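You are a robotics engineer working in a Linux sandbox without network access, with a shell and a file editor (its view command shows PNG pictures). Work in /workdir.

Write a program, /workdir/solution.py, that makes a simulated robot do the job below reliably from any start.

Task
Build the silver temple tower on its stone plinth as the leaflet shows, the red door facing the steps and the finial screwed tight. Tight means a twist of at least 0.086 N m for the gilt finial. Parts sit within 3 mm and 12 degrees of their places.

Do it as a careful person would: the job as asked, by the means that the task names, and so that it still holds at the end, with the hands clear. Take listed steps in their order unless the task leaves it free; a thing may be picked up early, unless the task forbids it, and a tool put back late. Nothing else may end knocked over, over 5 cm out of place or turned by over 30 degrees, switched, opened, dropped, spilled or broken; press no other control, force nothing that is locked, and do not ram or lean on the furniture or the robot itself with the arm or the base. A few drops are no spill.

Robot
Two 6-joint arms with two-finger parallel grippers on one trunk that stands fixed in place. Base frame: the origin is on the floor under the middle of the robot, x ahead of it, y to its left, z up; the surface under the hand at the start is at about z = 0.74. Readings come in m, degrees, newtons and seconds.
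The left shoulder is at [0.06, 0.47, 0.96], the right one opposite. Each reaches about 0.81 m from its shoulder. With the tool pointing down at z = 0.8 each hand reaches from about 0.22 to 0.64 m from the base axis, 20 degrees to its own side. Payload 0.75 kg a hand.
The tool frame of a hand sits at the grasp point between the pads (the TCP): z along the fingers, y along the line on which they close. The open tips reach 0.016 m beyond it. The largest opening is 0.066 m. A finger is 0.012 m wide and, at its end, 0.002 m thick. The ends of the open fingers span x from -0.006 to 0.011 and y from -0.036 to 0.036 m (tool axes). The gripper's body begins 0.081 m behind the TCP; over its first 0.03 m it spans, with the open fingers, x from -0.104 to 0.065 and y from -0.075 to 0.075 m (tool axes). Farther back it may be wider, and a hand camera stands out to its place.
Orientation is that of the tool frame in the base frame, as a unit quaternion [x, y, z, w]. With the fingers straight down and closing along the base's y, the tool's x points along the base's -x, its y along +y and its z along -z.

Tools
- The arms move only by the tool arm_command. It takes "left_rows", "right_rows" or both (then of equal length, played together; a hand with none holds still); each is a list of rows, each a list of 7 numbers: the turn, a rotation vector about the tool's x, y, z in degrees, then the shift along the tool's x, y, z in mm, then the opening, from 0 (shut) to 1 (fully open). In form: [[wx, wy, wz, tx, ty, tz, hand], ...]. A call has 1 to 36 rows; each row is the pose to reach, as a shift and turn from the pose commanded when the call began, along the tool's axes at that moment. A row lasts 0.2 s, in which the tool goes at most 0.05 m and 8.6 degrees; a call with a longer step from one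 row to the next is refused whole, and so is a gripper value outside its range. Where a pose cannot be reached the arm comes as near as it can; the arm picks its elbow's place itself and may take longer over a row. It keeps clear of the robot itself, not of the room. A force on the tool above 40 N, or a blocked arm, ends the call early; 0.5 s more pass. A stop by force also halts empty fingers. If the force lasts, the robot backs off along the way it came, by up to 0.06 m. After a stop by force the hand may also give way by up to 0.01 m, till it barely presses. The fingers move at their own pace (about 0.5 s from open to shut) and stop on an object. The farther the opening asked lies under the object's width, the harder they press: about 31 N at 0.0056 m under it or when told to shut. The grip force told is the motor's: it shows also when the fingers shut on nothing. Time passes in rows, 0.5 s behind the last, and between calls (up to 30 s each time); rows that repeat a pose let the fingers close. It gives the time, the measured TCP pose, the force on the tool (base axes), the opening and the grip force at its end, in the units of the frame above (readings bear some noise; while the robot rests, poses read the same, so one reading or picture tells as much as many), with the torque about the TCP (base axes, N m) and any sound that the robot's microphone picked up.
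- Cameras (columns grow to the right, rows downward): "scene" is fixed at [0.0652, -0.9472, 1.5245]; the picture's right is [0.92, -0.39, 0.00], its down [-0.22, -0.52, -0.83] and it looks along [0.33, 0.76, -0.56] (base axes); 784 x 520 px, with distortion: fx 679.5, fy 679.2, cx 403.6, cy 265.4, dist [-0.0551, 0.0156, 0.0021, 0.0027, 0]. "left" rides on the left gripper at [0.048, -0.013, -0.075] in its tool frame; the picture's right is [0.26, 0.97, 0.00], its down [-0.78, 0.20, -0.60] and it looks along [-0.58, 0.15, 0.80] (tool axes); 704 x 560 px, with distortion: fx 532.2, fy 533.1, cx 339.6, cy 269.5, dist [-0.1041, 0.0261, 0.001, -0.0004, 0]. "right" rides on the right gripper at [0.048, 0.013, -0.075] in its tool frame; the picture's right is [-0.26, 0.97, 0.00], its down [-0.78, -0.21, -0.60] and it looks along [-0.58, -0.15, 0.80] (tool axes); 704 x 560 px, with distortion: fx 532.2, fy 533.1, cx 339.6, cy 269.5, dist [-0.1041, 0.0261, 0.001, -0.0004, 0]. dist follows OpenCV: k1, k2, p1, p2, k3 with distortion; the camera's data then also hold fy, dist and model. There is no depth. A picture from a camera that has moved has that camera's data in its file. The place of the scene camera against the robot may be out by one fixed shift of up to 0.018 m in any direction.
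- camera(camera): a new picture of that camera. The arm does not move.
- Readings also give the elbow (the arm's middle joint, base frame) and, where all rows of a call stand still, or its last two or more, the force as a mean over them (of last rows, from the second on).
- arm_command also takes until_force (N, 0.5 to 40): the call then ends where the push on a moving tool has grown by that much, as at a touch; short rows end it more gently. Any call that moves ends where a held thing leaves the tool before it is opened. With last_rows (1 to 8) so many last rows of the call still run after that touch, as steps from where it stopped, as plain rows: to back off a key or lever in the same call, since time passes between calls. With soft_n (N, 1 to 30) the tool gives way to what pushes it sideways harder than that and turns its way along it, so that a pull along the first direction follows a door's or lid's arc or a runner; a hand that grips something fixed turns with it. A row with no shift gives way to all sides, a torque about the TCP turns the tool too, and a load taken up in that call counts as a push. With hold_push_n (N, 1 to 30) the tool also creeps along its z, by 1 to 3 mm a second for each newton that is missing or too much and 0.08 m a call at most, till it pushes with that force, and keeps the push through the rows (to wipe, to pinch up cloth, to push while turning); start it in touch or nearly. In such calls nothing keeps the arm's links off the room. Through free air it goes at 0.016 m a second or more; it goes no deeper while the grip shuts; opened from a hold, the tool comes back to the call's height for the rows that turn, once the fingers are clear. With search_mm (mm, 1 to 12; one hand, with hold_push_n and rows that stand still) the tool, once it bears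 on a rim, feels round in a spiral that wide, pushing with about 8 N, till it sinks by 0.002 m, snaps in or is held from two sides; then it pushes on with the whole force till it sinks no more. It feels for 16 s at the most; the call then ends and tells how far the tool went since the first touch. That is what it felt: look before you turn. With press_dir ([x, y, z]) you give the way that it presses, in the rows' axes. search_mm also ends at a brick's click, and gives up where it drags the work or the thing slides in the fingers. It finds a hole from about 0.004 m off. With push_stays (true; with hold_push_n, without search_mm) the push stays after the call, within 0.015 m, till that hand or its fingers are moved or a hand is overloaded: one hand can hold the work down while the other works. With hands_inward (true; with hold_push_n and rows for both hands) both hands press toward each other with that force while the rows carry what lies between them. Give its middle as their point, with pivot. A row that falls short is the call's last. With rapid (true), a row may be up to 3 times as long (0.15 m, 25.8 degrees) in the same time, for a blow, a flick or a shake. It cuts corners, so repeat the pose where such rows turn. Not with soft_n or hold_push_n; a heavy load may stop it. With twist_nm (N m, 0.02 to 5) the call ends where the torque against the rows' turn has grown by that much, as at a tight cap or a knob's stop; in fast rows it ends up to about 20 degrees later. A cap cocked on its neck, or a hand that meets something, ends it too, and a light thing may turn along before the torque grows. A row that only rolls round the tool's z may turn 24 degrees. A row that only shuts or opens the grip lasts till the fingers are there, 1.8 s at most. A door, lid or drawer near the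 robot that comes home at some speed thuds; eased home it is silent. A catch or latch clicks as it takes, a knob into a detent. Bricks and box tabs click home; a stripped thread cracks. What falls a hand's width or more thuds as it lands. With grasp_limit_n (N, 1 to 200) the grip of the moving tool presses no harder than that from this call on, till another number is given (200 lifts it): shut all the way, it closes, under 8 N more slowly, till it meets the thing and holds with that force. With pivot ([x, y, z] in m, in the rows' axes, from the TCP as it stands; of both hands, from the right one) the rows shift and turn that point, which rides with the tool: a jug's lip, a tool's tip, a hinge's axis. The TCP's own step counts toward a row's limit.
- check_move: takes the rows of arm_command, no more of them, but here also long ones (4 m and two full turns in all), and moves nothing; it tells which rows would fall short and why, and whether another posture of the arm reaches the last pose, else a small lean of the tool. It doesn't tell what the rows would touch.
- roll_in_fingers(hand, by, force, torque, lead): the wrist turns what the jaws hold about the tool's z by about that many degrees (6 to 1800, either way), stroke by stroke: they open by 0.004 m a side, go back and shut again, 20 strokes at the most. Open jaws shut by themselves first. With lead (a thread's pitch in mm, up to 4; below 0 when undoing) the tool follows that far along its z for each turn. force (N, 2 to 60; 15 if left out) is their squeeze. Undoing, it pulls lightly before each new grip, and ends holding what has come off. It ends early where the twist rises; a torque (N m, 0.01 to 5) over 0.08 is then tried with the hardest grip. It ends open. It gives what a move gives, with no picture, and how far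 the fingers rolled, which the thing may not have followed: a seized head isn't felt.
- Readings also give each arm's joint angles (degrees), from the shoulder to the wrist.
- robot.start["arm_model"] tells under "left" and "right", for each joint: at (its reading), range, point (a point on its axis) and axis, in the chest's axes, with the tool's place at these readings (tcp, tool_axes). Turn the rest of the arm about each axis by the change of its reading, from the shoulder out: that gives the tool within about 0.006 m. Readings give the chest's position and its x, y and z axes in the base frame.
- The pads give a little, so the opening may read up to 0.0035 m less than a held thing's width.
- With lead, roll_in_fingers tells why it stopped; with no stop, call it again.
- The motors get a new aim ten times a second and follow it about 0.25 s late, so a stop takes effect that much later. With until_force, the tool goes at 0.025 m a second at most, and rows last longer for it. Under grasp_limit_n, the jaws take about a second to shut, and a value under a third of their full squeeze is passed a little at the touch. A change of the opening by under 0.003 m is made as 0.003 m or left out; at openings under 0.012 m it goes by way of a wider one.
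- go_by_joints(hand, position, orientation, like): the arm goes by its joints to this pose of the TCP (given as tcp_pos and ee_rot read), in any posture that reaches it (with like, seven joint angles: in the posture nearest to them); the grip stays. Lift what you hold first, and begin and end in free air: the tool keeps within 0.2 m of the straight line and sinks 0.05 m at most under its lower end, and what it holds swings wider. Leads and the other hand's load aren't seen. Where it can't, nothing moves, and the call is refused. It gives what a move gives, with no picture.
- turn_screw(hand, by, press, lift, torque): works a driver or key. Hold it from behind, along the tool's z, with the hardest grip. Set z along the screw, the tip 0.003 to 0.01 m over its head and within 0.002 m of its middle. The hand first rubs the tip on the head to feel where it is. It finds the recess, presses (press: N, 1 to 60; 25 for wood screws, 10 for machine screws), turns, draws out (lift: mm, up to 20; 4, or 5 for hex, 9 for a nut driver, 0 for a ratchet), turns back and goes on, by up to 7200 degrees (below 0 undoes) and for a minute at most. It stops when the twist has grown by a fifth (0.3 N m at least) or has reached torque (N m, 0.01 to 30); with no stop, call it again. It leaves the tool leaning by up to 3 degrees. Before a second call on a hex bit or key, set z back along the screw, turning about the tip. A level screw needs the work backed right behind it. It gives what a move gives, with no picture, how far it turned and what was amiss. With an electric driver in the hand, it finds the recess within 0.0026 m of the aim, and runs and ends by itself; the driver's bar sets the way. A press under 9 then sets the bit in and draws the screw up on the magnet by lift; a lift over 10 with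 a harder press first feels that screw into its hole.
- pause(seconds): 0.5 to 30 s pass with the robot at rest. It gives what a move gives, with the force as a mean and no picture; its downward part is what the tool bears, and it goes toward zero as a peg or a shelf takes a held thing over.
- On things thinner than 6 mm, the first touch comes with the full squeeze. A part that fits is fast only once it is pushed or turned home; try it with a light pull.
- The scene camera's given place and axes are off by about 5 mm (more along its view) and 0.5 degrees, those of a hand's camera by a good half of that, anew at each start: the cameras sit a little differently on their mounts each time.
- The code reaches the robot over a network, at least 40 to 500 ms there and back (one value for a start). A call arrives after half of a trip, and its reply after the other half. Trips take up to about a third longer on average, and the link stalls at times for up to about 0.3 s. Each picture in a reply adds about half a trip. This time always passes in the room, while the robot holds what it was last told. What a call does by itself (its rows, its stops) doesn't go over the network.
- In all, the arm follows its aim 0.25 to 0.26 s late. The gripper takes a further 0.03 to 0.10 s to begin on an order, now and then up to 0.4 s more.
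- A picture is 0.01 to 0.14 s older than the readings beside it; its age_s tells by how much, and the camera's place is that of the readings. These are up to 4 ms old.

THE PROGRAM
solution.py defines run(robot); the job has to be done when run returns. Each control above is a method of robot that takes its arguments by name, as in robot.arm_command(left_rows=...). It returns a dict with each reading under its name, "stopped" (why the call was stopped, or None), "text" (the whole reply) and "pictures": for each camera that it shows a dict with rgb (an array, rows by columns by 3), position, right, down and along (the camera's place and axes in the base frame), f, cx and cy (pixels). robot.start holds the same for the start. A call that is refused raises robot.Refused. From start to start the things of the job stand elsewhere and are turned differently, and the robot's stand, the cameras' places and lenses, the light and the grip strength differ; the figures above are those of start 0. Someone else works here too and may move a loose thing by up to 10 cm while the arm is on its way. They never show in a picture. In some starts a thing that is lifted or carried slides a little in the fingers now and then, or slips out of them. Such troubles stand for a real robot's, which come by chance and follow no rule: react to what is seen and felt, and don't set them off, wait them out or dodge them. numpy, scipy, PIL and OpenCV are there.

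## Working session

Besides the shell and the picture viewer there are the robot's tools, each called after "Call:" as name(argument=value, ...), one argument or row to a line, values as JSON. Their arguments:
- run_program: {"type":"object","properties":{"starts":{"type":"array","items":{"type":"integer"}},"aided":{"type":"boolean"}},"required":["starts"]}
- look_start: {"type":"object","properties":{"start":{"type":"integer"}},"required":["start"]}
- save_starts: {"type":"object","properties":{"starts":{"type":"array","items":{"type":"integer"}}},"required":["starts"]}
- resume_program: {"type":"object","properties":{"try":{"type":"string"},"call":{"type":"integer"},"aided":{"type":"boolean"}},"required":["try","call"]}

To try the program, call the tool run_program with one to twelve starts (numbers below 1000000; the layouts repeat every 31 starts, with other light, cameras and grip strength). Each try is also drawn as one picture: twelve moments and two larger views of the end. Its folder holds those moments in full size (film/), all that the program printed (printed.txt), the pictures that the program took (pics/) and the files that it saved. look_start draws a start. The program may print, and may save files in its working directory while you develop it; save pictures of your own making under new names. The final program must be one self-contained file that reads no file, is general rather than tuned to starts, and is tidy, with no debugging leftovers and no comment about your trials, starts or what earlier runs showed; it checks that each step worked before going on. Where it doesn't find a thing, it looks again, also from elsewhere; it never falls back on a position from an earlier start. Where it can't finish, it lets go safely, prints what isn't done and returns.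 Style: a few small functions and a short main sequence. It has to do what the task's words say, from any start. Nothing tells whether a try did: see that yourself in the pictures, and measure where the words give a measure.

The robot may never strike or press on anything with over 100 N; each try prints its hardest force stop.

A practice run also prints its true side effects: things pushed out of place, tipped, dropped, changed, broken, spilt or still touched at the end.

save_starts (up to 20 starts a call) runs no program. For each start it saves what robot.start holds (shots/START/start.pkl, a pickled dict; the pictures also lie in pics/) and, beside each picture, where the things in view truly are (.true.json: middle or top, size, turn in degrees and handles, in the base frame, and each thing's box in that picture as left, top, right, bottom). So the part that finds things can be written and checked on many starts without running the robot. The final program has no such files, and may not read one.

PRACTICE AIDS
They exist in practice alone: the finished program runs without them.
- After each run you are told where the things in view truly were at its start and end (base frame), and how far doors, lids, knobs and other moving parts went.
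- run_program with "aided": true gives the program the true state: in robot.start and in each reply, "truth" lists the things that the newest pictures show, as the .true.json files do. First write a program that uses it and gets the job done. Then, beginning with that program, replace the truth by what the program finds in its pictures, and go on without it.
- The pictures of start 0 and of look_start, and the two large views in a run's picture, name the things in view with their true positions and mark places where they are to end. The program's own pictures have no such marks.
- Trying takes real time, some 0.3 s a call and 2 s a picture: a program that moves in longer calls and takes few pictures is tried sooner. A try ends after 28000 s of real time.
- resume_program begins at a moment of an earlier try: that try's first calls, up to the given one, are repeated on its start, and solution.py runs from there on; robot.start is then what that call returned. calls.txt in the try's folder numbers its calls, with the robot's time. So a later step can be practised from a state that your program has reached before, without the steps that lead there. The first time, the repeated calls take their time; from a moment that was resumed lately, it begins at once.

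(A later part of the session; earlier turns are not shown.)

Call:
run_program(
  starts=[213,216,169,174,223,224,225,226,227,228,229,230],
  aided=true,
)

```text
start 213: the program ran to its end; ended at 2468 s after 1228 calls; force stops 0; side effects: none; picture: runs/030_start213/film.png
truly, at the start (base frame, m): stone plinth middle [0.565, -0.025, 0.851], turned -156.0 degrees; silver terrace middle [0.54, -0.219, 0.747], turned 119.0 degrees; silver shrine room middle [0.624, 0.308, 0.755], turned -9.0 degrees; widest silver roof middle [0.473, 0.256, 0.748], turned 170.0 degrees; gilt spacer middle [0.434, 0.14, 0.745], turned -115.0 degrees; wide silver roof middle [0.423, -0.091, 0.748], turned 19.0 degrees; gilt spacer middle [0.422, 0.333, 0.745], turned -159.0 degrees; medium silver roof middle [0.582, 0.203, 0.748], turned 170.0 degrees; gilt spacer middle [0.329, -0.205, 0.745], turned 171.0 degrees; narrow silver roof middle [0.344, -0.018, 0.748], turned -95.0 degrees; gilt spacer middle [0.427, 0.381, 0.745], turned -18.0 degrees; narrowest silver roof middle [0.488, 0.137, 0.748], turned -43.0 degrees; silver crown block middle [0.435, 0.095, 0.745], turned -153.0 degrees; gilt finial middle [0.462, -0.202, 0.749], turned 14.0 degrees; small brass gear middle [0.407, 0.495, 0.752], turned -90.0 degrees; knurled steel nut middle [0.322, 0.49, 0.753], turned -90.0 degrees
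truly, at the end (base frame, m): stone plinth middle [0.459, -0.124, 0.851], turned -155.0 degrees; silver terrace middle [0.463, -0.132, 0.775], turned 115.0 degrees; widest silver roof middle [0.463, -0.133, 0.82], turned -156.0 degrees; wide silver roof middle [0.464, -0.133, 0.848], turned 24.0 degrees; medium silver roof middle [0.464, -0.133, 0.876], turned -156.0 degrees; narrow silver roof middle [0.464, -0.133, 0.904], turned -156.0 degrees; gilt spacer middle [0.464, -0.133, 0.918], turned 23.0 degrees; narrowest silver roof middle [0.464, -0.133, 0.932], turned -68.0 degrees; silver crown block middle [0.463, -0.133, 0.946], turned -159.0 degrees; gilt finial middle [0.463, -0.133, 0.969], turned -2.0 degrees; blue polish stick middle [0.309, -0.434, 0.767], turned -93.0 degrees; tan polish stick middle [0.309, -0.498, 0.767], turned -86.0 degrees; red polish stick middle [0.309, -0.37, 0.767], turned -100.0 degrees; knurled steel nut middle [0.322, 0.49, 0.753], turned -90.0 degrees; green polish stick middle [0.309, -0.562, 0.767], turned -79.0 degrees; knurled steel nut middle [0.322, 0.545, 0.753], turned -90.0 degrees
46 Trying again, as the wide roof is not where it should be.
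235   [call 235 arm_command stopped: stopped in row 8 (right hand): the held thing left the tool; the commanded pose is now the measured one]
235 Trying again, as stopped in row 8 (right hand): the held thing left the tool; the commanded pose is now the measured one.
573   [call 573 arm_command stopped: stopped in row 6 (left hand): the held thing left the tool; the commanded pose is now the measured one]
573 Trying again, as stopped in row 6 (left hand): the held thing left the tool; the commanded pose is now the measured one.
1227 The tower is built and the finial is tight.

start 216: the program ran to its end; ended at 2139 s after 1035 calls; force stops 0; side effects: none; picture: runs/030_start216/film.png
truly, at the start (base frame, m): stone plinth middle [0.502, 0.068, 0.851], turned 92.0 degrees; silver terrace middle [0.585, -0.042, 0.747], turned 104.0 degrees; silver shrine room middle [0.493, -0.09, 0.755], turned -11.0 degrees; widest silver roof middle [0.29, 0.084, 0.748], turned 97.0 degrees; gilt spacer middle [0.597, 0.071, 0.745], turned -31.0 degrees; wide silver roof middle [0.386, -0.186, 0.748], turned 127.0 degrees; gilt spacer middle [0.393, 0.303, 0.745], turned -122.0 degrees; medium silver roof middle [0.455, 0.215, 0.748], turned 2.0 degrees; gilt spacer middle [0.636, -0.149, 0.745], turned -115.0 degrees; narrow silver roof middle [0.369, 0.049, 0.748], turned -106.0 degrees; gilt spacer middle [0.652, 0.246, 0.745], turned 118.0 degrees; narrowest silver roof middle [0.324, 0.268, 0.748], turned 136.0 degrees; silver crown block middle [0.419, -0.123, 0.745], turned 5.0 degrees; gilt finial middle [0.41, -0.047, 0.749], turned 134.0 degrees; red polish stick middle [0.309, -0.32, 0.767], turned -100.0 degrees; yellow calico mop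 middle [0.375, -0.305, 0.748], turned -90.0 degrees
truly, at the end (base frame, m): stone plinth middle [0.415, 0.084, 0.851], turned 94.0 degrees; silver terrace middle [0.407, 0.084, 0.775], turned -176.0 degrees; widest silver roof middle [0.406, 0.083, 0.82], turned 93.0 degrees; wide silver roof middle [0.406, 0.083, 0.848], turned 3.0 degrees; medium silver roof middle [0.406, 0.083, 0.876], turned -87.0 degrees; narrow silver roof middle [0.406, 0.083, 0.904], turned 92.0 degrees; narrowest silver roof middle [0.406, 0.083, 0.932], turned -179.0 degrees; silver crown block middle [0.406, 0.083, 0.946], turned 90.0 degrees; gilt finial middle [0.406, 0.083, 0.969], turned -130.0 degrees; tan polish stick middle [0.309, -0.448, 0.767], turned -86.0 degrees; green polish stick middle [0.309, -0.512, 0.767], turned -79.0 degrees; blue polish stick middle [0.309, -0.384, 0.767], turned -93.0 degrees; red polish stick middle [0.309, -0.32, 0.767], turned -100.0 degrees; black bristle mop middle [0.375, -0.445, 0.748], turned -90.0 degrees; purple rouge mop middle [0.375, -0.515, 0.748], turned -90.0 degrees; white finishing mop middle [0.375, -0.375, 0.748], turned -90.0 degrees
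709 Trying again, as the crown block has been pushed back in the fingers.
1034 The tower is built and the finial is tight.

start 169: the program ran to its end; ended at 3233 s after 1607 calls; force stops 1, the hardest at 40 N; side effects: none; picture: runs/030_start169/film.png
truly, at the start (base frame, m): stone plinth middle [0.418, 0.015, 0.851], turned 180.0 degrees; silver terrace middle [0.481, -0.224, 0.747], turned -128.0 degrees; silver shrine room middle [0.271, 0.169, 0.755], turned -53.0 degrees; widest silver roof middle [0.48, 0.276, 0.748], turned -139.0 degrees; gilt spacer middle [0.495, 0.409, 0.745], turned 11.0 degrees; wide silver roof middle [0.532, -0.064, 0.748], turned 3.0 degrees; gilt spacer middle [0.442, 0.144, 0.745], turned 75.0 degrees; medium silver roof middle [0.313, -0.047, 0.748], turned -46.0 degrees; gilt spacer middle [0.248, -0.133, 0.745], turned 163.0 degrees; narrow silver roof middle [0.341, -0.124, 0.748], turned -57.0 degrees; gilt spacer middle [0.593, 0.041, 0.745], turned -170.0 degrees; narrowest silver roof middle [0.247, 0.075, 0.748], turned -99.0 degrees; silver crown block middle [0.577, 0.1, 0.745], turned -168.0 degrees; gilt finial middle [0.386, 0.195, 0.749], turned 21.0 degrees; yellow calico mop middle [0.325, -0.305, 0.748], turned -90.0 degrees; red polish stick middle [0.259, -0.32, 0.767], turned -100.0 degrees
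truly, at the end (base frame, m): stone plinth middle [0.368, 0.066, 0.851], turned 180.0 degrees; silver terrace middle [0.368, 0.057, 0.775], turned 179.0 degrees; widest silver roof middle [0.368, 0.057, 0.82], turned 89.0 degrees; wide silver roof middle [0.368, 0.057, 0.848], turned 89.0 degrees; medium silver roof middle [0.368, 0.057, 0.876], turned 0.0 degrees; narrow silver roof middle [0.368, 0.057, 0.904], turned 179.0 degrees; narrowest silver roof middle [0.368, 0.057, 0.932], turned 90.0 degrees; silver crown block middle [0.368, 0.057, 0.945], turned 179.0 degrees; gilt finial middle [0.299, 0.056, 0.758], turned 20.0 degrees; tan polish stick middle [0.259, -0.448, 0.767], turned -86.0 degrees; blue polish stick middle [0.259, -0.384, 0.767], turned -93.0 degrees; green polish stick middle [0.259, -0.512, 0.767], turned -79.0 degrees; black bristle mop middle [0.325, -0.445, 0.748], turned -90.0 degrees; red polish stick middle [0.259, -0.32, 0.767], turned -100.0 degrees; purple rouge mop middle [0.325, -0.515, 0.748], turned -90.0 degrees; white finishing mop middle [0.325, -0.375, 0.748], turned -90.0 degrees
282   [call 282 arm_command stopped: stopped in row 6 (left hand): the held thing left the tool; the commanded pose is now the measured one]
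282 Trying again, as stopped in row 6 (left hand): the held thing left the tool; the commanded pose is now the measured one.
575 Trying again, as the medium roof has been pushed back in the fingers.
720   [call 720 arm_command stopped: stopped in row 12 (left hand): the force on the tool passed its limit at 40 N (the readings are from after the stop); the commanded pose is now the measured one]
903 Trying again, as the narrow roof has been pushed back in the fingers.
1288 Trying again, as the finial is not to be seen on the tower.
1338 Trying again, as the finial cannot be taken where it is.
1390 Trying again, as the finial cannot be taken where it is.
1442 Trying again, as the finial cannot be taken where it is.
1494 Trying again, as the finial cannot be taken where it is.
1546 Trying again, as the finial cannot be taken where it is.
1598 Trying again, as the finial cannot be taken where it is.
1606 Not done: the finial is not on the tower, the finial is not tight.

start 174: the program ran to its end; ended at 1672 s after 995 calls; force stops 0; side effects: none; picture: runs/030_start174/film.png
truly, at the start (base frame, m): stone plinth middle [0.444, -0.049, 0.851], turned -174.0 degrees; silver terrace middle [0.22, -0.023, 0.747], turned 92.0 degrees; silver shrine room middle [0.307, 0.131, 0.755], turned -144.0 degrees; widest silver roof middle [0.577, 0.283, 0.748], turned 125.0 degrees; gilt spacer middle [0.372, 0.184, 0.745], turned -157.0 degrees; wide silver roof middle [0.379, 0.07, 0.748], turned 98.0 degrees; gilt spacer middle [0.31, -0.045, 0.745], turned -17.0 degrees; medium silver roof middle [0.464, 0.259, 0.748], turned -57.0 degrees; gilt spacer middle [0.356, -0.18, 0.745], turned -162.0 degrees; narrow silver roof middle [0.258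, -0.181, 0.748], turned 13.0 degrees; gilt spacer middle [0.358, 0.332, 0.745], turned -174.0 degrees; narrowest silver roof middle [0.448, -0.166, 0.748], turned 166.0 degrees; silver crown block middle [0.216, 0.072, 0.745], turned 144.0 degrees; gilt finial middle [0.273, 0.216, 0.749], turned -118.0 degrees; yellow calico mop middle [0.275, -0.355, 0.748], turned -90.0 degrees; red polish stick middle [0.209, -0.37, 0.767], turned -100.0 degrees
truly, at the end (base frame, m): stone plinth middle [0.396, -0.068, 0.851], turned -179.0 degrees; silver terrace middle [0.396, -0.076, 0.775], turned -179.0 degrees; widest silver roof middle [0.397, -0.077, 0.82], turned 1.0 degrees; wide silver roof middle [0.397, -0.077, 0.848], turned 1.0 degrees; medium silver roof middle [0.397, -0.077, 0.876], turned -179.0 degrees; narrow silver roof middle [0.397, -0.077, 0.904], turned -90.0 degrees; gilt spacer middle [0.397, -0.077, 0.918], turned 0.0 degrees; narrowest silver roof middle [0.397, -0.077, 0.932], turned 89.0 degrees; silver crown block middle [0.397, -0.076, 0.946], turned -92.0 degrees; gilt finial middle [0.396, -0.077, 0.969], turned -27.0 degrees; blue polish stick middle [0.209, -0.434, 0.767], turned -93.0 degrees; tan polish stick middle [0.209, -0.498, 0.767], turned -86.0 degrees; steel roller middle [0.41, 0.525, 0.765], turned -2.0 degrees; small brass gear middle [0.307, 0.495, 0.752], turned -90.0 degrees; red polish stick middle [0.209, -0.37, 0.767], turned -100.0 degrees; white finishing mop middle [0.275, -0.425, 0.748], turned -90.0 degrees
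994 The tower is built and the finial is tight.

start 223: the program ran to its end; ended at 2195 s after 1225 calls; force stops 0; side effects: none; picture: runs/030_start223/film.png
truly, at the start (base frame, m): stone plinth middle [0.402, 0.05, 0.851], turned 172.0 degrees; silver terrace middle [0.586, -0.19, 0.747], turned -178.0 degrees; silver shrine room middle [0.526, 0.097, 0.755], turned 150.0 degrees; widest silver roof middle [0.473, 0.187, 0.748], turned 177.0 degrees; gilt spacer middle [0.534, 0.149, 0.745], turned -22.0 degrees; wide silver roof middle [0.218, 0.067, 0.748], turned -82.0 degrees; gilt spacer middle [0.359, 0.149, 0.745], turned -112.0 degrees; medium silver roof middle [0.487, 0.414, 0.748], turned 96.0 degrees; gilt spacer middle [0.474, -0.071, 0.745], turned 9.0 degrees; narrow silver roof middle [0.455, -0.155, 0.748], turned -40.0 degrees; gilt spacer middle [0.492, -0.007, 0.745], turned 169.0 degrees; narrowest silver roof middle [0.212, -0.184, 0.748], turned 169.0 degrees; silver crown block middle [0.303, 0.095, 0.745], turned 4.0 degrees; gilt finial middle [0.332, -0.055, 0.749], turned 147.0 degrees; steel roller middle [0.41, 0.575, 0.765], turned -2.0 degrees; leaflet middle [0.716, 0.18, 0.873], turned -92.0 degrees
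truly, at the end (base frame, m): stone plinth middle [0.401, 0.088, 0.851], turned 170.0 degrees; silver terrace middle [0.4, 0.079, 0.775], turned -100.0 degrees; silver shrine room middle [0.4, 0.079, 0.797], turned 169.0 degrees; widest silver roof middle [0.4, 0.079, 0.82], turned -100.0 degrees; gilt spacer middle [0.4, 0.079, 0.89], turned 80.0 degrees; wide silver roof middle [0.4, 0.079, 0.848], turned 80.0 degrees; gilt spacer middle [0.4, 0.079, 0.862], turned -10.0 degrees; medium silver roof middle [0.4, 0.079, 0.876], turned -100.0 degrees; gilt spacer middle [0.4, 0.079, 0.918], turned 78.0 degrees; narrow silver roof middle [0.4, 0.079, 0.904], turned 169.0 degrees; gilt spacer middle [0.4, 0.079, 0.834], turned 174.0 degrees; narrowest silver roof middle [0.4, 0.079, 0.932], turned 78.0 degrees; silver crown block middle [0.4, 0.079, 0.946], turned -14.0 degrees; gilt finial middle [0.4, 0.079, 0.969], turned -35.0 degrees; tan polish stick middle [0.209, -0.448, 0.767], turned -86.0 degrees; blue polish stick middle [0.209, -0.384, 0.767], turned -93.0 degrees
602 Trying again, as the narrow roof has been pushed back in the fingers.
741 Trying again, as the narrow roof is not to be seen on the tower.
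1224 The tower is built and the finial is tight.

start 224: the program ran to its end; ended at 1541 s after 735 calls; force stops 0; side effects: none; picture: runs/030_start224/film.png
truly, at the start (base frame, m): stone plinth middle [0.476, -0.097, 0.851], turned -1.0 degrees; silver terrace middle [0.513, 0.071, 0.747], turned -72.0 degrees; silver shrine room middle [0.543, 0.211, 0.755], turned -45.0 degrees; widest silver roof middle [0.384, 0.312, 0.748], turned -118.0 degrees; gilt spacer middle [0.378, 0.037, 0.745], turned 119.0 degrees; wide silver roof middle [0.341, -0.181, 0.748], turned 97.0 degrees; gilt spacer middle [0.329, 0.152, 0.745], turned 124.0 degrees; medium silver roof middle [0.615, 0.003, 0.748], turned 162.0 degrees; gilt spacer middle [0.353, 0.095, 0.745], turned -2.0 degrees; narrow silver roof middle [0.593, -0.149, 0.748], turned -71.0 degrees; gilt spacer middle [0.437, 0.102, 0.745], turned -31.0 degrees; narrowest silver roof middle [0.429, 0.016, 0.748], turned 116.0 degrees; silver crown block middle [0.3, -0.103, 0.745], turned -139.0 degrees; gilt finial middle [0.391, 0.156, 0.749], turned 171.0 degrees; red polish stick middle [0.309, -0.37, 0.767], turned -100.0 degrees; yellow calico mop middle [0.375, -0.355, 0.748], turned -90.0 degrees
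truly, at the end (base frame, m): stone plinth middle [0.426, -0.124, 0.851], turned 0.0 degrees; silver terrace middle [0.425, -0.115, 0.775], turned 90.0 degrees; silver shrine room middle [0.425, -0.114, 0.797], turned -1.0 degrees; widest silver roof middle [0.425, -0.115, 0.82], turned -90.0 degrees; wide silver roof middle [0.425, -0.115, 0.848], turned -90.0 degrees; gilt spacer middle [0.329, 0.152, 0.745], turned 124.0 degrees; medium silver roof middle [0.615, 0.003, 0.748], turned 162.0 degrees; gilt spacer middle [0.353, 0.095, 0.745], turned -2.0 degrees; narrow silver roof middle [0.593, -0.149, 0.748], turned -71.0 degrees; gilt spacer middle [0.426, -0.115, 0.862], turned -91.0 degrees; narrowest silver roof middle [0.429, 0.016, 0.748], turned 116.0 degrees; silver crown block middle [0.3, -0.103, 0.745], turned -139.0 degrees; gilt finial middle [0.391, 0.156, 0.749], turned 171.0 degrees; blue polish stick middle [0.309, -0.434, 0.767], turned -93.0 degrees; red polish stick middle [0.309, -0.37, 0.767], turned -100.0 degrees; knurled steel nut middle [0.322, 0.49, 0.753], turned -90.0 degrees
414 Trying again, as the medium roof cannot be taken where it is.
466 Trying again, as the medium roof cannot be taken where it is.
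518 Trying again, as the medium roof cannot be taken where it is.
570 Trying again, as the medium roof cannot be taken where it is.
622 Trying again, as the medium roof cannot be taken where it is.
674 Trying again, as the medium roof cannot be taken where it is.
726 Trying again, as the medium roof cannot be taken where it is.
734 Not done: the medium roof is not on the tower, the spacer is not on the tower, the narrow roof is not on the tower, the spacer is not on the tower, the narrowest roof is not on the tower, the crown block is not on the tower, the finial is not on the tower, the finial is not tight.

start 225: the program ran to its end; ended at 1955 s after 903 calls; force stops 0; side effects: none; picture: runs/030_start225/film.png
truly, at the start (base frame, m): stone plinth middle [0.369, -0.037, 0.851], turned 161.0 degrees; silver terrace middle [0.432, -0.308, 0.747], turned -22.0 degrees; silver shrine room middle [0.643, 0.099, 0.755], turned 77.0 degrees; widest silver roof middle [0.494, 0.11, 0.748], turned -5.0 degrees; gilt spacer middle [0.297, 0.156, 0.745], turned 61.0 degrees; wide silver roof middle [0.511, -0.119, 0.748], turned -47.0 degrees; gilt spacer middle [0.32, 0.088, 0.745], turned 90.0 degrees; medium silver roof middle [0.488, -0.032, 0.748], turned -3.0 degrees; gilt spacer middle [0.652, -0.101, 0.745], turned -165.0 degrees; narrow silver roof middle [0.297, -0.248, 0.748], turned 26.0 degrees; gilt spacer middle [0.59, 0.175, 0.745], turned 25.0 degrees; narrowest silver roof middle [0.609, -0.33, 0.748], turned 122.0 degrees; silver crown block middle [0.629, -0.163, 0.745], turned -94.0 degrees; gilt finial middle [0.361, 0.176, 0.749], turned 161.0 degrees; red polish stick middle [0.309, -0.47, 0.767], turned -100.0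 degrees; yellow calico mop middle [0.375, -0.455, 0.748], turned -90.0 degrees
truly, at the end (base frame, m): stone plinth middle [0.369, -0.044, 0.851], turned 156.0 degrees; silver terrace middle [0.365, -0.053, 0.775], turned 156.0 degrees; silver shrine room middle [0.365, -0.053, 0.797], turned 156.0 degrees; widest silver roof middle [0.365, -0.053, 0.82], turned 66.0 degrees; wide silver roof middle [0.365, -0.053, 0.848], turned 65.0 degrees; medium silver roof middle [0.365, -0.053, 0.876], turned -115.0 degrees; gilt spacer middle [0.365, -0.053, 0.89], turned 155.0 degrees; narrow silver roof middle [0.365, -0.053, 0.904], turned -116.0 degrees; gilt spacer middle [0.366, -0.052, 0.918], turned -117.0 degrees; narrowest silver roof middle [0.365, -0.053, 0.932], turned -117.0 degrees; silver crown block middle [0.365, -0.053, 0.946], turned -28.0 degrees; gilt finial middle [0.365, -0.052, 0.969], turned -53.0 degrees; red polish stick middle [0.309, -0.47, 0.767], turned -100.0 degrees; blue polish stick middle [0.309, -0.534, 0.767], turned -93.0 degrees; yellow calico mop middle [0.375, -0.455, 0.748], turned -90.0 degrees; tan polish stick middle [0.309, -0.598, 0.767], turned -86.0 degrees
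326 Trying again, as the spacer is not where it should be.
902 The tower is built and the finial is tight.

start 226: the program ran to its end; ended at 1870 s after 947 calls; force stops 0; side effects: none; picture: runs/030_start226/film.png
truly, at the start (base frame, m): stone plinth middle [0.352, 0.173, 0.851], turned 75.0 degrees; silver terrace middle [0.439, 0.043, 0.747], turned -99.0 degrees; silver shrine room middle [0.467, 0.198, 0.755], turned 5.0 degrees; widest silver roof middle [0.291, 0.3, 0.748], turned 28.0 degrees; gilt spacer middle [0.463, 0.124, 0.745], turned 157.0 degrees; wide silver roof middle [0.204, -0.114, 0.748], turned -4.0 degrees; gilt spacer middle [0.52, 0.03, 0.745], turned -87.0 degrees; medium silver roof middle [0.219, 0.084, 0.748], turned -6.0 degrees; gilt spacer middle [0.492, -0.089, 0.745], turned -125.0 degrees; narrow silver roof middle [0.257, -0.223, 0.748], turned -70.0 degrees; gilt spacer middle [0.296, 0.001, 0.745], turned 93.0 degrees; narrowest silver roof middle [0.371, 0.0, 0.748], turned 160.0 degrees; silver crown block middle [0.33, -0.083, 0.745], turned 104.0 degrees; gilt finial middle [0.217, 0.019, 0.749], turned 107.0 degrees; steel roller middle [0.41, 0.525, 0.765], turned -2.0 degrees; steel roller middle [0.484, 0.525, 0.765], turned -2.0 degrees
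truly, at the end (base frame, m): stone plinth middle [0.351, 0.194, 0.851], turned 74.0 degrees; silver terrace middle [0.343, 0.196, 0.775], turned -16.0 degrees; widest silver roof middle [0.342, 0.196, 0.82], turned 165.0 degrees; wide silver roof middle [0.343, 0.196, 0.848], turned -16.0 degrees; medium silver roof middle [0.343, 0.196, 0.876], turned 74.0 degrees; narrow silver roof middle [0.342, 0.196, 0.904], turned -17.0 degrees; narrowest silver roof middle [0.343, 0.196, 0.932], turned 162.0 degrees; silver crown block middle [0.343, 0.196, 0.946], turned 158.0 degrees; gilt finial middle [0.343, 0.196, 0.969], turned -135.0 degrees; blue polish stick middle [0.209, -0.434, 0.767], turned -93.0 degrees; tan polish stick middle [0.209, -0.498, 0.767], turned -86.0 degrees; red polish stick middle [0.209, -0.37, 0.767], turned -100.0 degrees; steel roller middle [0.41, 0.525, 0.765], turned -2.0 degrees; small brass gear middle [0.307, 0.495, 0.752], turned -90.0 degrees; white finishing mop middle [0.275, -0.425, 0.748], turned -90.0 degrees; knurled steel nut middle [0.222, 0.49, 0.753], turned -90.0 degrees
946 The tower is built and the finial is tight.

start 227: the program ran to its end; ended at 1959 s after 868 calls; force stops 0; side effects: none; picture: runs/030_start227/film.png
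truly, at the start (base frame, m): stone plinth middle [0.383, -0.073, 0.851], turned -179.0 degrees; silver terrace middle [0.544, -0.237, 0.747], turned -128.0 degrees; silver shrine room middle [0.25, 0.016, 0.755], turned -153.0 degrees; widest silver roof middle [0.583, 0.046, 0.748], turned 133.0 degrees; gilt spacer middle [0.346, 0.139, 0.745], turned 31.0 degrees; wide silver roof middle [0.242, -0.247, 0.748], turned 30.0 degrees; gilt spacer middle [0.482, 0.011, 0.745], turned 81.0 degrees; medium silver roof middle [0.518, 0.315, 0.748], turned 68.0 degrees; gilt spacer middle [0.393, -0.197, 0.745], turned 54.0 degrees; narrow silver roof middle [0.322, -0.203, 0.748], turned -142.0 degrees; gilt spacer middle [0.389, 0.294, 0.745], turned -140.0 degrees; narrowest silver roof middle [0.549, 0.123, 0.748], turned 73.0 degrees; silver crown block middle [0.29, 0.189, 0.745], turned -45.0 degrees; gilt finial middle [0.607, -0.105, 0.749], turned -35.0 degrees; red polish stick middle [0.259, -0.42, 0.767], turned -100.0 degrees; small brass gear middle [0.357, 0.445, 0.752], turned -90.0 degrees
truly, at the end (base frame, m): stone plinth middle [0.331, -0.064, 0.851], turned -179.0 degrees; silver terrace middle [0.331, -0.072, 0.775], turned -89.0 degrees; widest silver roof middle [0.332, -0.072, 0.82], turned 91.0 degrees; wide silver roof middle [0.331, -0.073, 0.848], turned -179.0 degrees; medium silver roof middle [0.332, -0.072, 0.876], turned -89.0 degrees; narrow silver roof middle [0.331, -0.072, 0.904], turned 90.0 degrees; narrowest silver roof middle [0.331, -0.072, 0.932], turned -1.0 degrees; silver crown block middle [0.331, -0.072, 0.946], turned 87.0 degrees; gilt finial middle [0.332, -0.073, 0.969], turned -46.0 degrees; red polish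 stick middle [0.259, -0.42, 0.767], turned -100.0 degrees; blue polish stick middle [0.259, -0.484, 0.767], turned -93.0 degrees; tan polish stick middle [0.259, -0.548, 0.767], turned -86.0 degrees; white finishing mop middle [0.325, -0.475, 0.748], turned -90.0 degrees; yellow calico mop middle [0.325, -0.405, 0.748], turned -90.0 degrees; small brass gear middle [0.357, 0.445, 0.752], turned -90.0 degrees; black bristle mop middle [0.325, -0.545, 0.748], turned -90.0 degrees
867 The tower is built and the finial is tight.

start 228: the program ran to its end; ended at 1616 s after 897 calls; force stops 0; side effects: none; picture: runs/030_start228/film.png
truly, at the start (base frame, m): stone plinth middle [0.591, 0.051, 0.851], turned 82.0 degrees; silver terrace middle [0.529, -0.114, 0.747], turned 64.0 degrees; silver shrine room middle [0.445, 0.06, 0.755], turned -61.0 degrees; widest silver roof middle [0.596, 0.276, 0.748], turned -36.0 degrees; gilt spacer middle [0.484, 0.354, 0.745], turned -155.0 degrees; wide silver roof middle [0.47, 0.221, 0.748], turned -42.0 degrees; gilt spacer middle [0.558, 0.417, 0.745], turned 146.0 degrees; medium silver roof middle [0.352, -0.025, 0.748], turned -86.0 degrees; gilt spacer middle [0.389, 0.111, 0.745], turned -134.0 degrees; narrow silver roof middle [0.451, -0.07, 0.748], turned 72.0 degrees; narrowest silver roof middle [0.466, 0.129, 0.748], turned 8.0 degrees; silver crown block middle [0.382, -0.14, 0.745], turned -52.0 degrees; gilt finial middle [0.416, 0.304, 0.749], turned -90.0 degrees; knurled steel nut middle [0.322, 0.54, 0.753], turned -90.0 degrees; small brass gear middle [0.407, 0.545, 0.752], turned -90.0 degrees; red polish stick middle [0.309, -0.32, 0.767], turned -100.0 degrees
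truly, at the end (base frame, m): stone plinth middle [0.498, 0.162, 0.851], turned 82.0 degrees; silver terrace middle [0.49, 0.164, 0.775], turned 82.0 degrees; widest silver roof middle [0.49, 0.163, 0.82], turned -9.0 degrees; wide silver roof middle [0.49, 0.163, 0.848], turned -9.0 degrees; medium silver roof middle [0.49, 0.163, 0.876], turned -9.0 degrees; narrow silver roof middle [0.49, 0.163, 0.904], turned 80.0 degrees; narrowest silver roof middle [0.49, 0.163, 0.932], turned -101.0 degrees; silver crown block middle [0.489, 0.163, 0.946], turned -12.0 degrees; gilt finial middle [0.489, 0.164, 0.969], turned -146.0 degrees; tan polish stick middle [0.309, -0.448, 0.767], turned -86.0 degrees; blue polish stick middle [0.309, -0.384, 0.767], turned -93.0 degrees; green polish stick middle [0.309, -0.512, 0.767], turned -79.0 degrees; red polish stick middle [0.309, -0.32, 0.767], turned -100.0 degrees; knurled steel nut middle [0.322, 0.54, 0.753], turned -90.0 degrees; black bristle mop middle [0.375, -0.445, 0.748], turned -90.0 degrees; purple rouge mop middle [0.375, -0.515, 0.748], turned -90.0 degrees
896 The tower is built and the finial is tight.

start 229: the program ran to its end; ended at 1029 s after 395 calls; force stops 0; side effects: none; picture: runs/030_start229/film.png
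truly, at the start (base frame, m): stone plinth middle [0.472, 0.078, 0.851], turned -84.0 degrees; silver terrace middle [0.444, -0.08, 0.747], turned 29.0 degrees; silver shrine room middle [0.597, 0.243, 0.755], turned -152.0 degrees; widest silver roof middle [0.296, 0.441, 0.748], turned 99.0 degrees; gilt spacer middle [0.518, 0.197, 0.745], turned 175.0 degrees; wide silver roof middle [0.316, -0.145, 0.748], turned -128.0 degrees; gilt spacer middle [0.5, 0.272, 0.745], turned -166.0 degrees; medium silver roof middle [0.406, 0.195, 0.748], turned -137.0 degrees; gilt spacer middle [0.35, 0.0, 0.745], turned 66.0 degrees; narrow silver roof middle [0.293, 0.071, 0.748], turned 6.0 degrees; gilt spacer middle [0.32, 0.37, 0.745], turned -180.0 degrees; narrowest silver roof middle [0.251, 0.187, 0.748], turned 162.0 degrees; silver crown block middle [0.342, -0.065, 0.745], turned 171.0 degrees; gilt finial middle [0.349, 0.314, 0.749], turned 2.0 degrees; small brass gear middle [0.357, 0.595, 0.752], turned -90.0 degrees; yellow calico mop middle [0.325, -0.255, 0.748], turned -90.0 degrees
truly, at the end (base frame, m): stone plinth middle [0.405, 0.085, 0.851], turned -84.0 degrees; silver terrace middle [0.444, -0.08, 0.747], turned 29.0 degrees; silver shrine room middle [0.597, 0.243, 0.755], turned -152.0 degrees; widest silver roof middle [0.296, 0.441, 0.748], turned 99.0 degrees; gilt spacer middle [0.518, 0.197, 0.745], turned 175.0 degrees; wide silver roof middle [0.316, -0.145, 0.748], turned -128.0 degrees; gilt spacer middle [0.5, 0.272, 0.745], turned -166.0 degrees; medium silver roof middle [0.406, 0.195, 0.748], turned -137.0 degrees; gilt spacer middle [0.35, 0.0, 0.745], turned 66.0 degrees; narrow silver roof middle [0.293, 0.071, 0.748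], turned 6.0 degrees; gilt spacer middle [0.32, 0.37, 0.745], turned -180.0 degrees; narrowest silver roof middle [0.251, 0.187, 0.748], turned 162.0 degrees; silver crown block middle [0.342, -0.065, 0.745], turned 171.0 degrees; gilt finial middle [0.349, 0.314, 0.749], turned 2.0 degrees; green polish stick middle [0.259, -0.462, 0.767], turned -79.0 degrees; tan polish stick middle [0.259, -0.398, 0.767], turned -86.0 degrees
70 Trying again, as the terrace is not where it should be.
122 Trying again, as the plinth is not to be seen.
178 Trying again, as the terrace is not where it should be.
230 Trying again, as the plinth is not to be seen.
282 Trying again, as the plinth is not to be seen.
334 Trying again, as the plinth is not to be seen.
386 Trying again, as the plinth is not to be seen.
394 Not done: the terrace is not on the tower, the shrine room is not on the tower, the widest roof is not on the tower, the spacer is not on the tower, the wide roof is not on the tower, the spacer is not on the tower, the medium roof is not on the tower, the spacer is not on the tower, the narrow roof is not on the tower, the spacer is not on the tower, the narrowest roof is not on the tower, the cr

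start 230: the program ran to its end; ended at 1766 s after 895 calls; force stops 0; side effects: none; picture: runs/030_start230/film.png
truly, at the start (base frame, m): stone plinth middle [0.473, 0.105, 0.851], turned -7.0 degrees; silver terrace middle [0.454, -0.1, 0.747], turned 85.0 degrees; silver shrine room middle [0.255, 0.213, 0.755], turned -23.0 degrees; widest silver roof middle [0.484, 0.299, 0.748], turned 132.0 degrees; gilt spacer middle [0.24, 0.382, 0.745], turned -45.0 degrees; wide silver roof middle [0.232, -0.194, 0.748], turned -84.0 degrees; gilt spacer middle [0.604, 0.406, 0.745], turned -33.0 degrees; medium silver roof middle [0.355, 0.142, 0.748], turned 92.0 degrees; gilt spacer middle [0.249, -0.089, 0.745], turned 111.0 degrees; narrow silver roof middle [0.307, -0.166, 0.748], turned -114.0 degrees; gilt spacer middle [0.345, 0.029, 0.745], turned 71.0 degrees; narrowest silver roof middle [0.356, -0.034, 0.748], turned 43.0 degrees; silver crown block middle [0.572, -0.04, 0.745], turned -82.0 degrees; gilt finial middle [0.272, -0.032, 0.749], turned 63.0 degrees; red polish stick middle [0.259, -0.32, 0.767], turned -100.0 degrees; yellow calico mop middle [0.325, -0.305, 0.748], turned -90.0 degrees
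truly, at the end (base frame, m): stone plinth middle [0.461, 0.144, 0.851], turned -8.0 degrees; silver terrace middle [0.463, 0.152, 0.775], turned 81.0 degrees; widest silver roof middle [0.463, 0.152, 0.82], turned 171.0 degrees; wide silver roof middle [0.463, 0.153, 0.848], turned -98.0 degrees; medium silver roof middle [0.463, 0.152, 0.876], turned 82.0 degrees; narrow silver roof middle [0.463, 0.152, 0.904], turned -99.0 degrees; narrowest silver roof middle [0.463, 0.152, 0.932], turned -11.0 degrees; silver crown block middle [0.462, 0.152, 0.946], turned -102.0 degrees; gilt finial middle [0.462, 0.152, 0.969], turned 142.0 degrees; tan polish stick middle [0.259, -0.448, 0.767], turned -86.0 degrees; green polish stick middle [0.259, -0.512, 0.767], turned -79.0 degrees; blue polish stick middle [0.259, -0.384, 0.767], turned -93.0 degrees; black bristle mop middle [0.325, -0.445, 0.748], turned -90.0 degrees; purple rouge mop middle [0.325, -0.515, 0.748], turned -90.0 degrees; red polish stick middle [0.259, -0.32, 0.767], turned -100.0 degrees; white finishing mop middle [0.325, -0.375, 0.748], turned -90.0 degrees
894 The tower is built and the finial is tight.
```

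```bash
cd /workdir && ls && wc -l src/*.py && ls runs 2>/dev/null | tail -20
```

```text
__pycache__
al.py
al2.py
al3.py
al4.py
an1.py
an2.py
an3.py
base.py
benchfor.py
build.sh
cal.pkl
calpics.pkl
cam.py
col.py
cr.py
cr2.py
dbg.py
dr.py
e1.py
e2.py
e3.py
e4.py
e_1.py
e_2.py
ed.py
exp.py
f1.py
f2.py
f3.py
f4.py
f5.py
f6.py
f7.py
f8.py
f9.py
fing.py
g1.py
g2.py
ground
lg.py
lint.py
meas.py
mont.py
notes.txt
o1.py
o10.py
o11.py
o12.py
o13.py
o14.py
o15.py
o16.py
o17.py
o18.py
o2.py
o3.py
o4.py
o5.py
o6.py
o7.py
o8.py
o9.py
off.py
optsurvey.py
p1.py
p2.py
p3.py
p4.py
pics
plantest.py
plot.py
pnp.pkl
ps.sh
pt.sh
py.py
res.sh
rows.pkl
runs
s1.py
s2.py
s3.py
s4.py
s5.py
shots
show.py
solution.py
src
src_025
src_027
src_029
src_030
src_ctx2
st.py
start0
sv.pkl
t1.py
t2.py
t3.py
t4.py
t5.py
tdbg.py
tr.py
tt.py
v
vis1.py
why.py
x1.py
x2.py
x3.py
x4.py
x5.py
x6.py
x7.py
x8.py
   16 src/a0_head.py
   28 src/a1_const.py
   78 src/b1_geom.py
   21 src/b2_hand.py
  208 src/c_arm.py
   91 src/d_calib.py
   93 src/e_shape.py
  141 src/f_bench.py
  249 src/g_survey.py
  127 src/h_plan.py
   72 src/i_moves.py
   97 src/j_tower.py
   58 src/k_finial.py
   87 src/l_plinth.py
  105 src/z_main.py
 1471 total
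029_start215
029_start216
029_start217
029_start218
029_start219
029_start220
029_start221
029_start222
030_start169
030_start174
030_start213
030_start216
030_start223
030_start224
030_start225
030_start226
030_start227
030_start228
030_start229
030_start230
```

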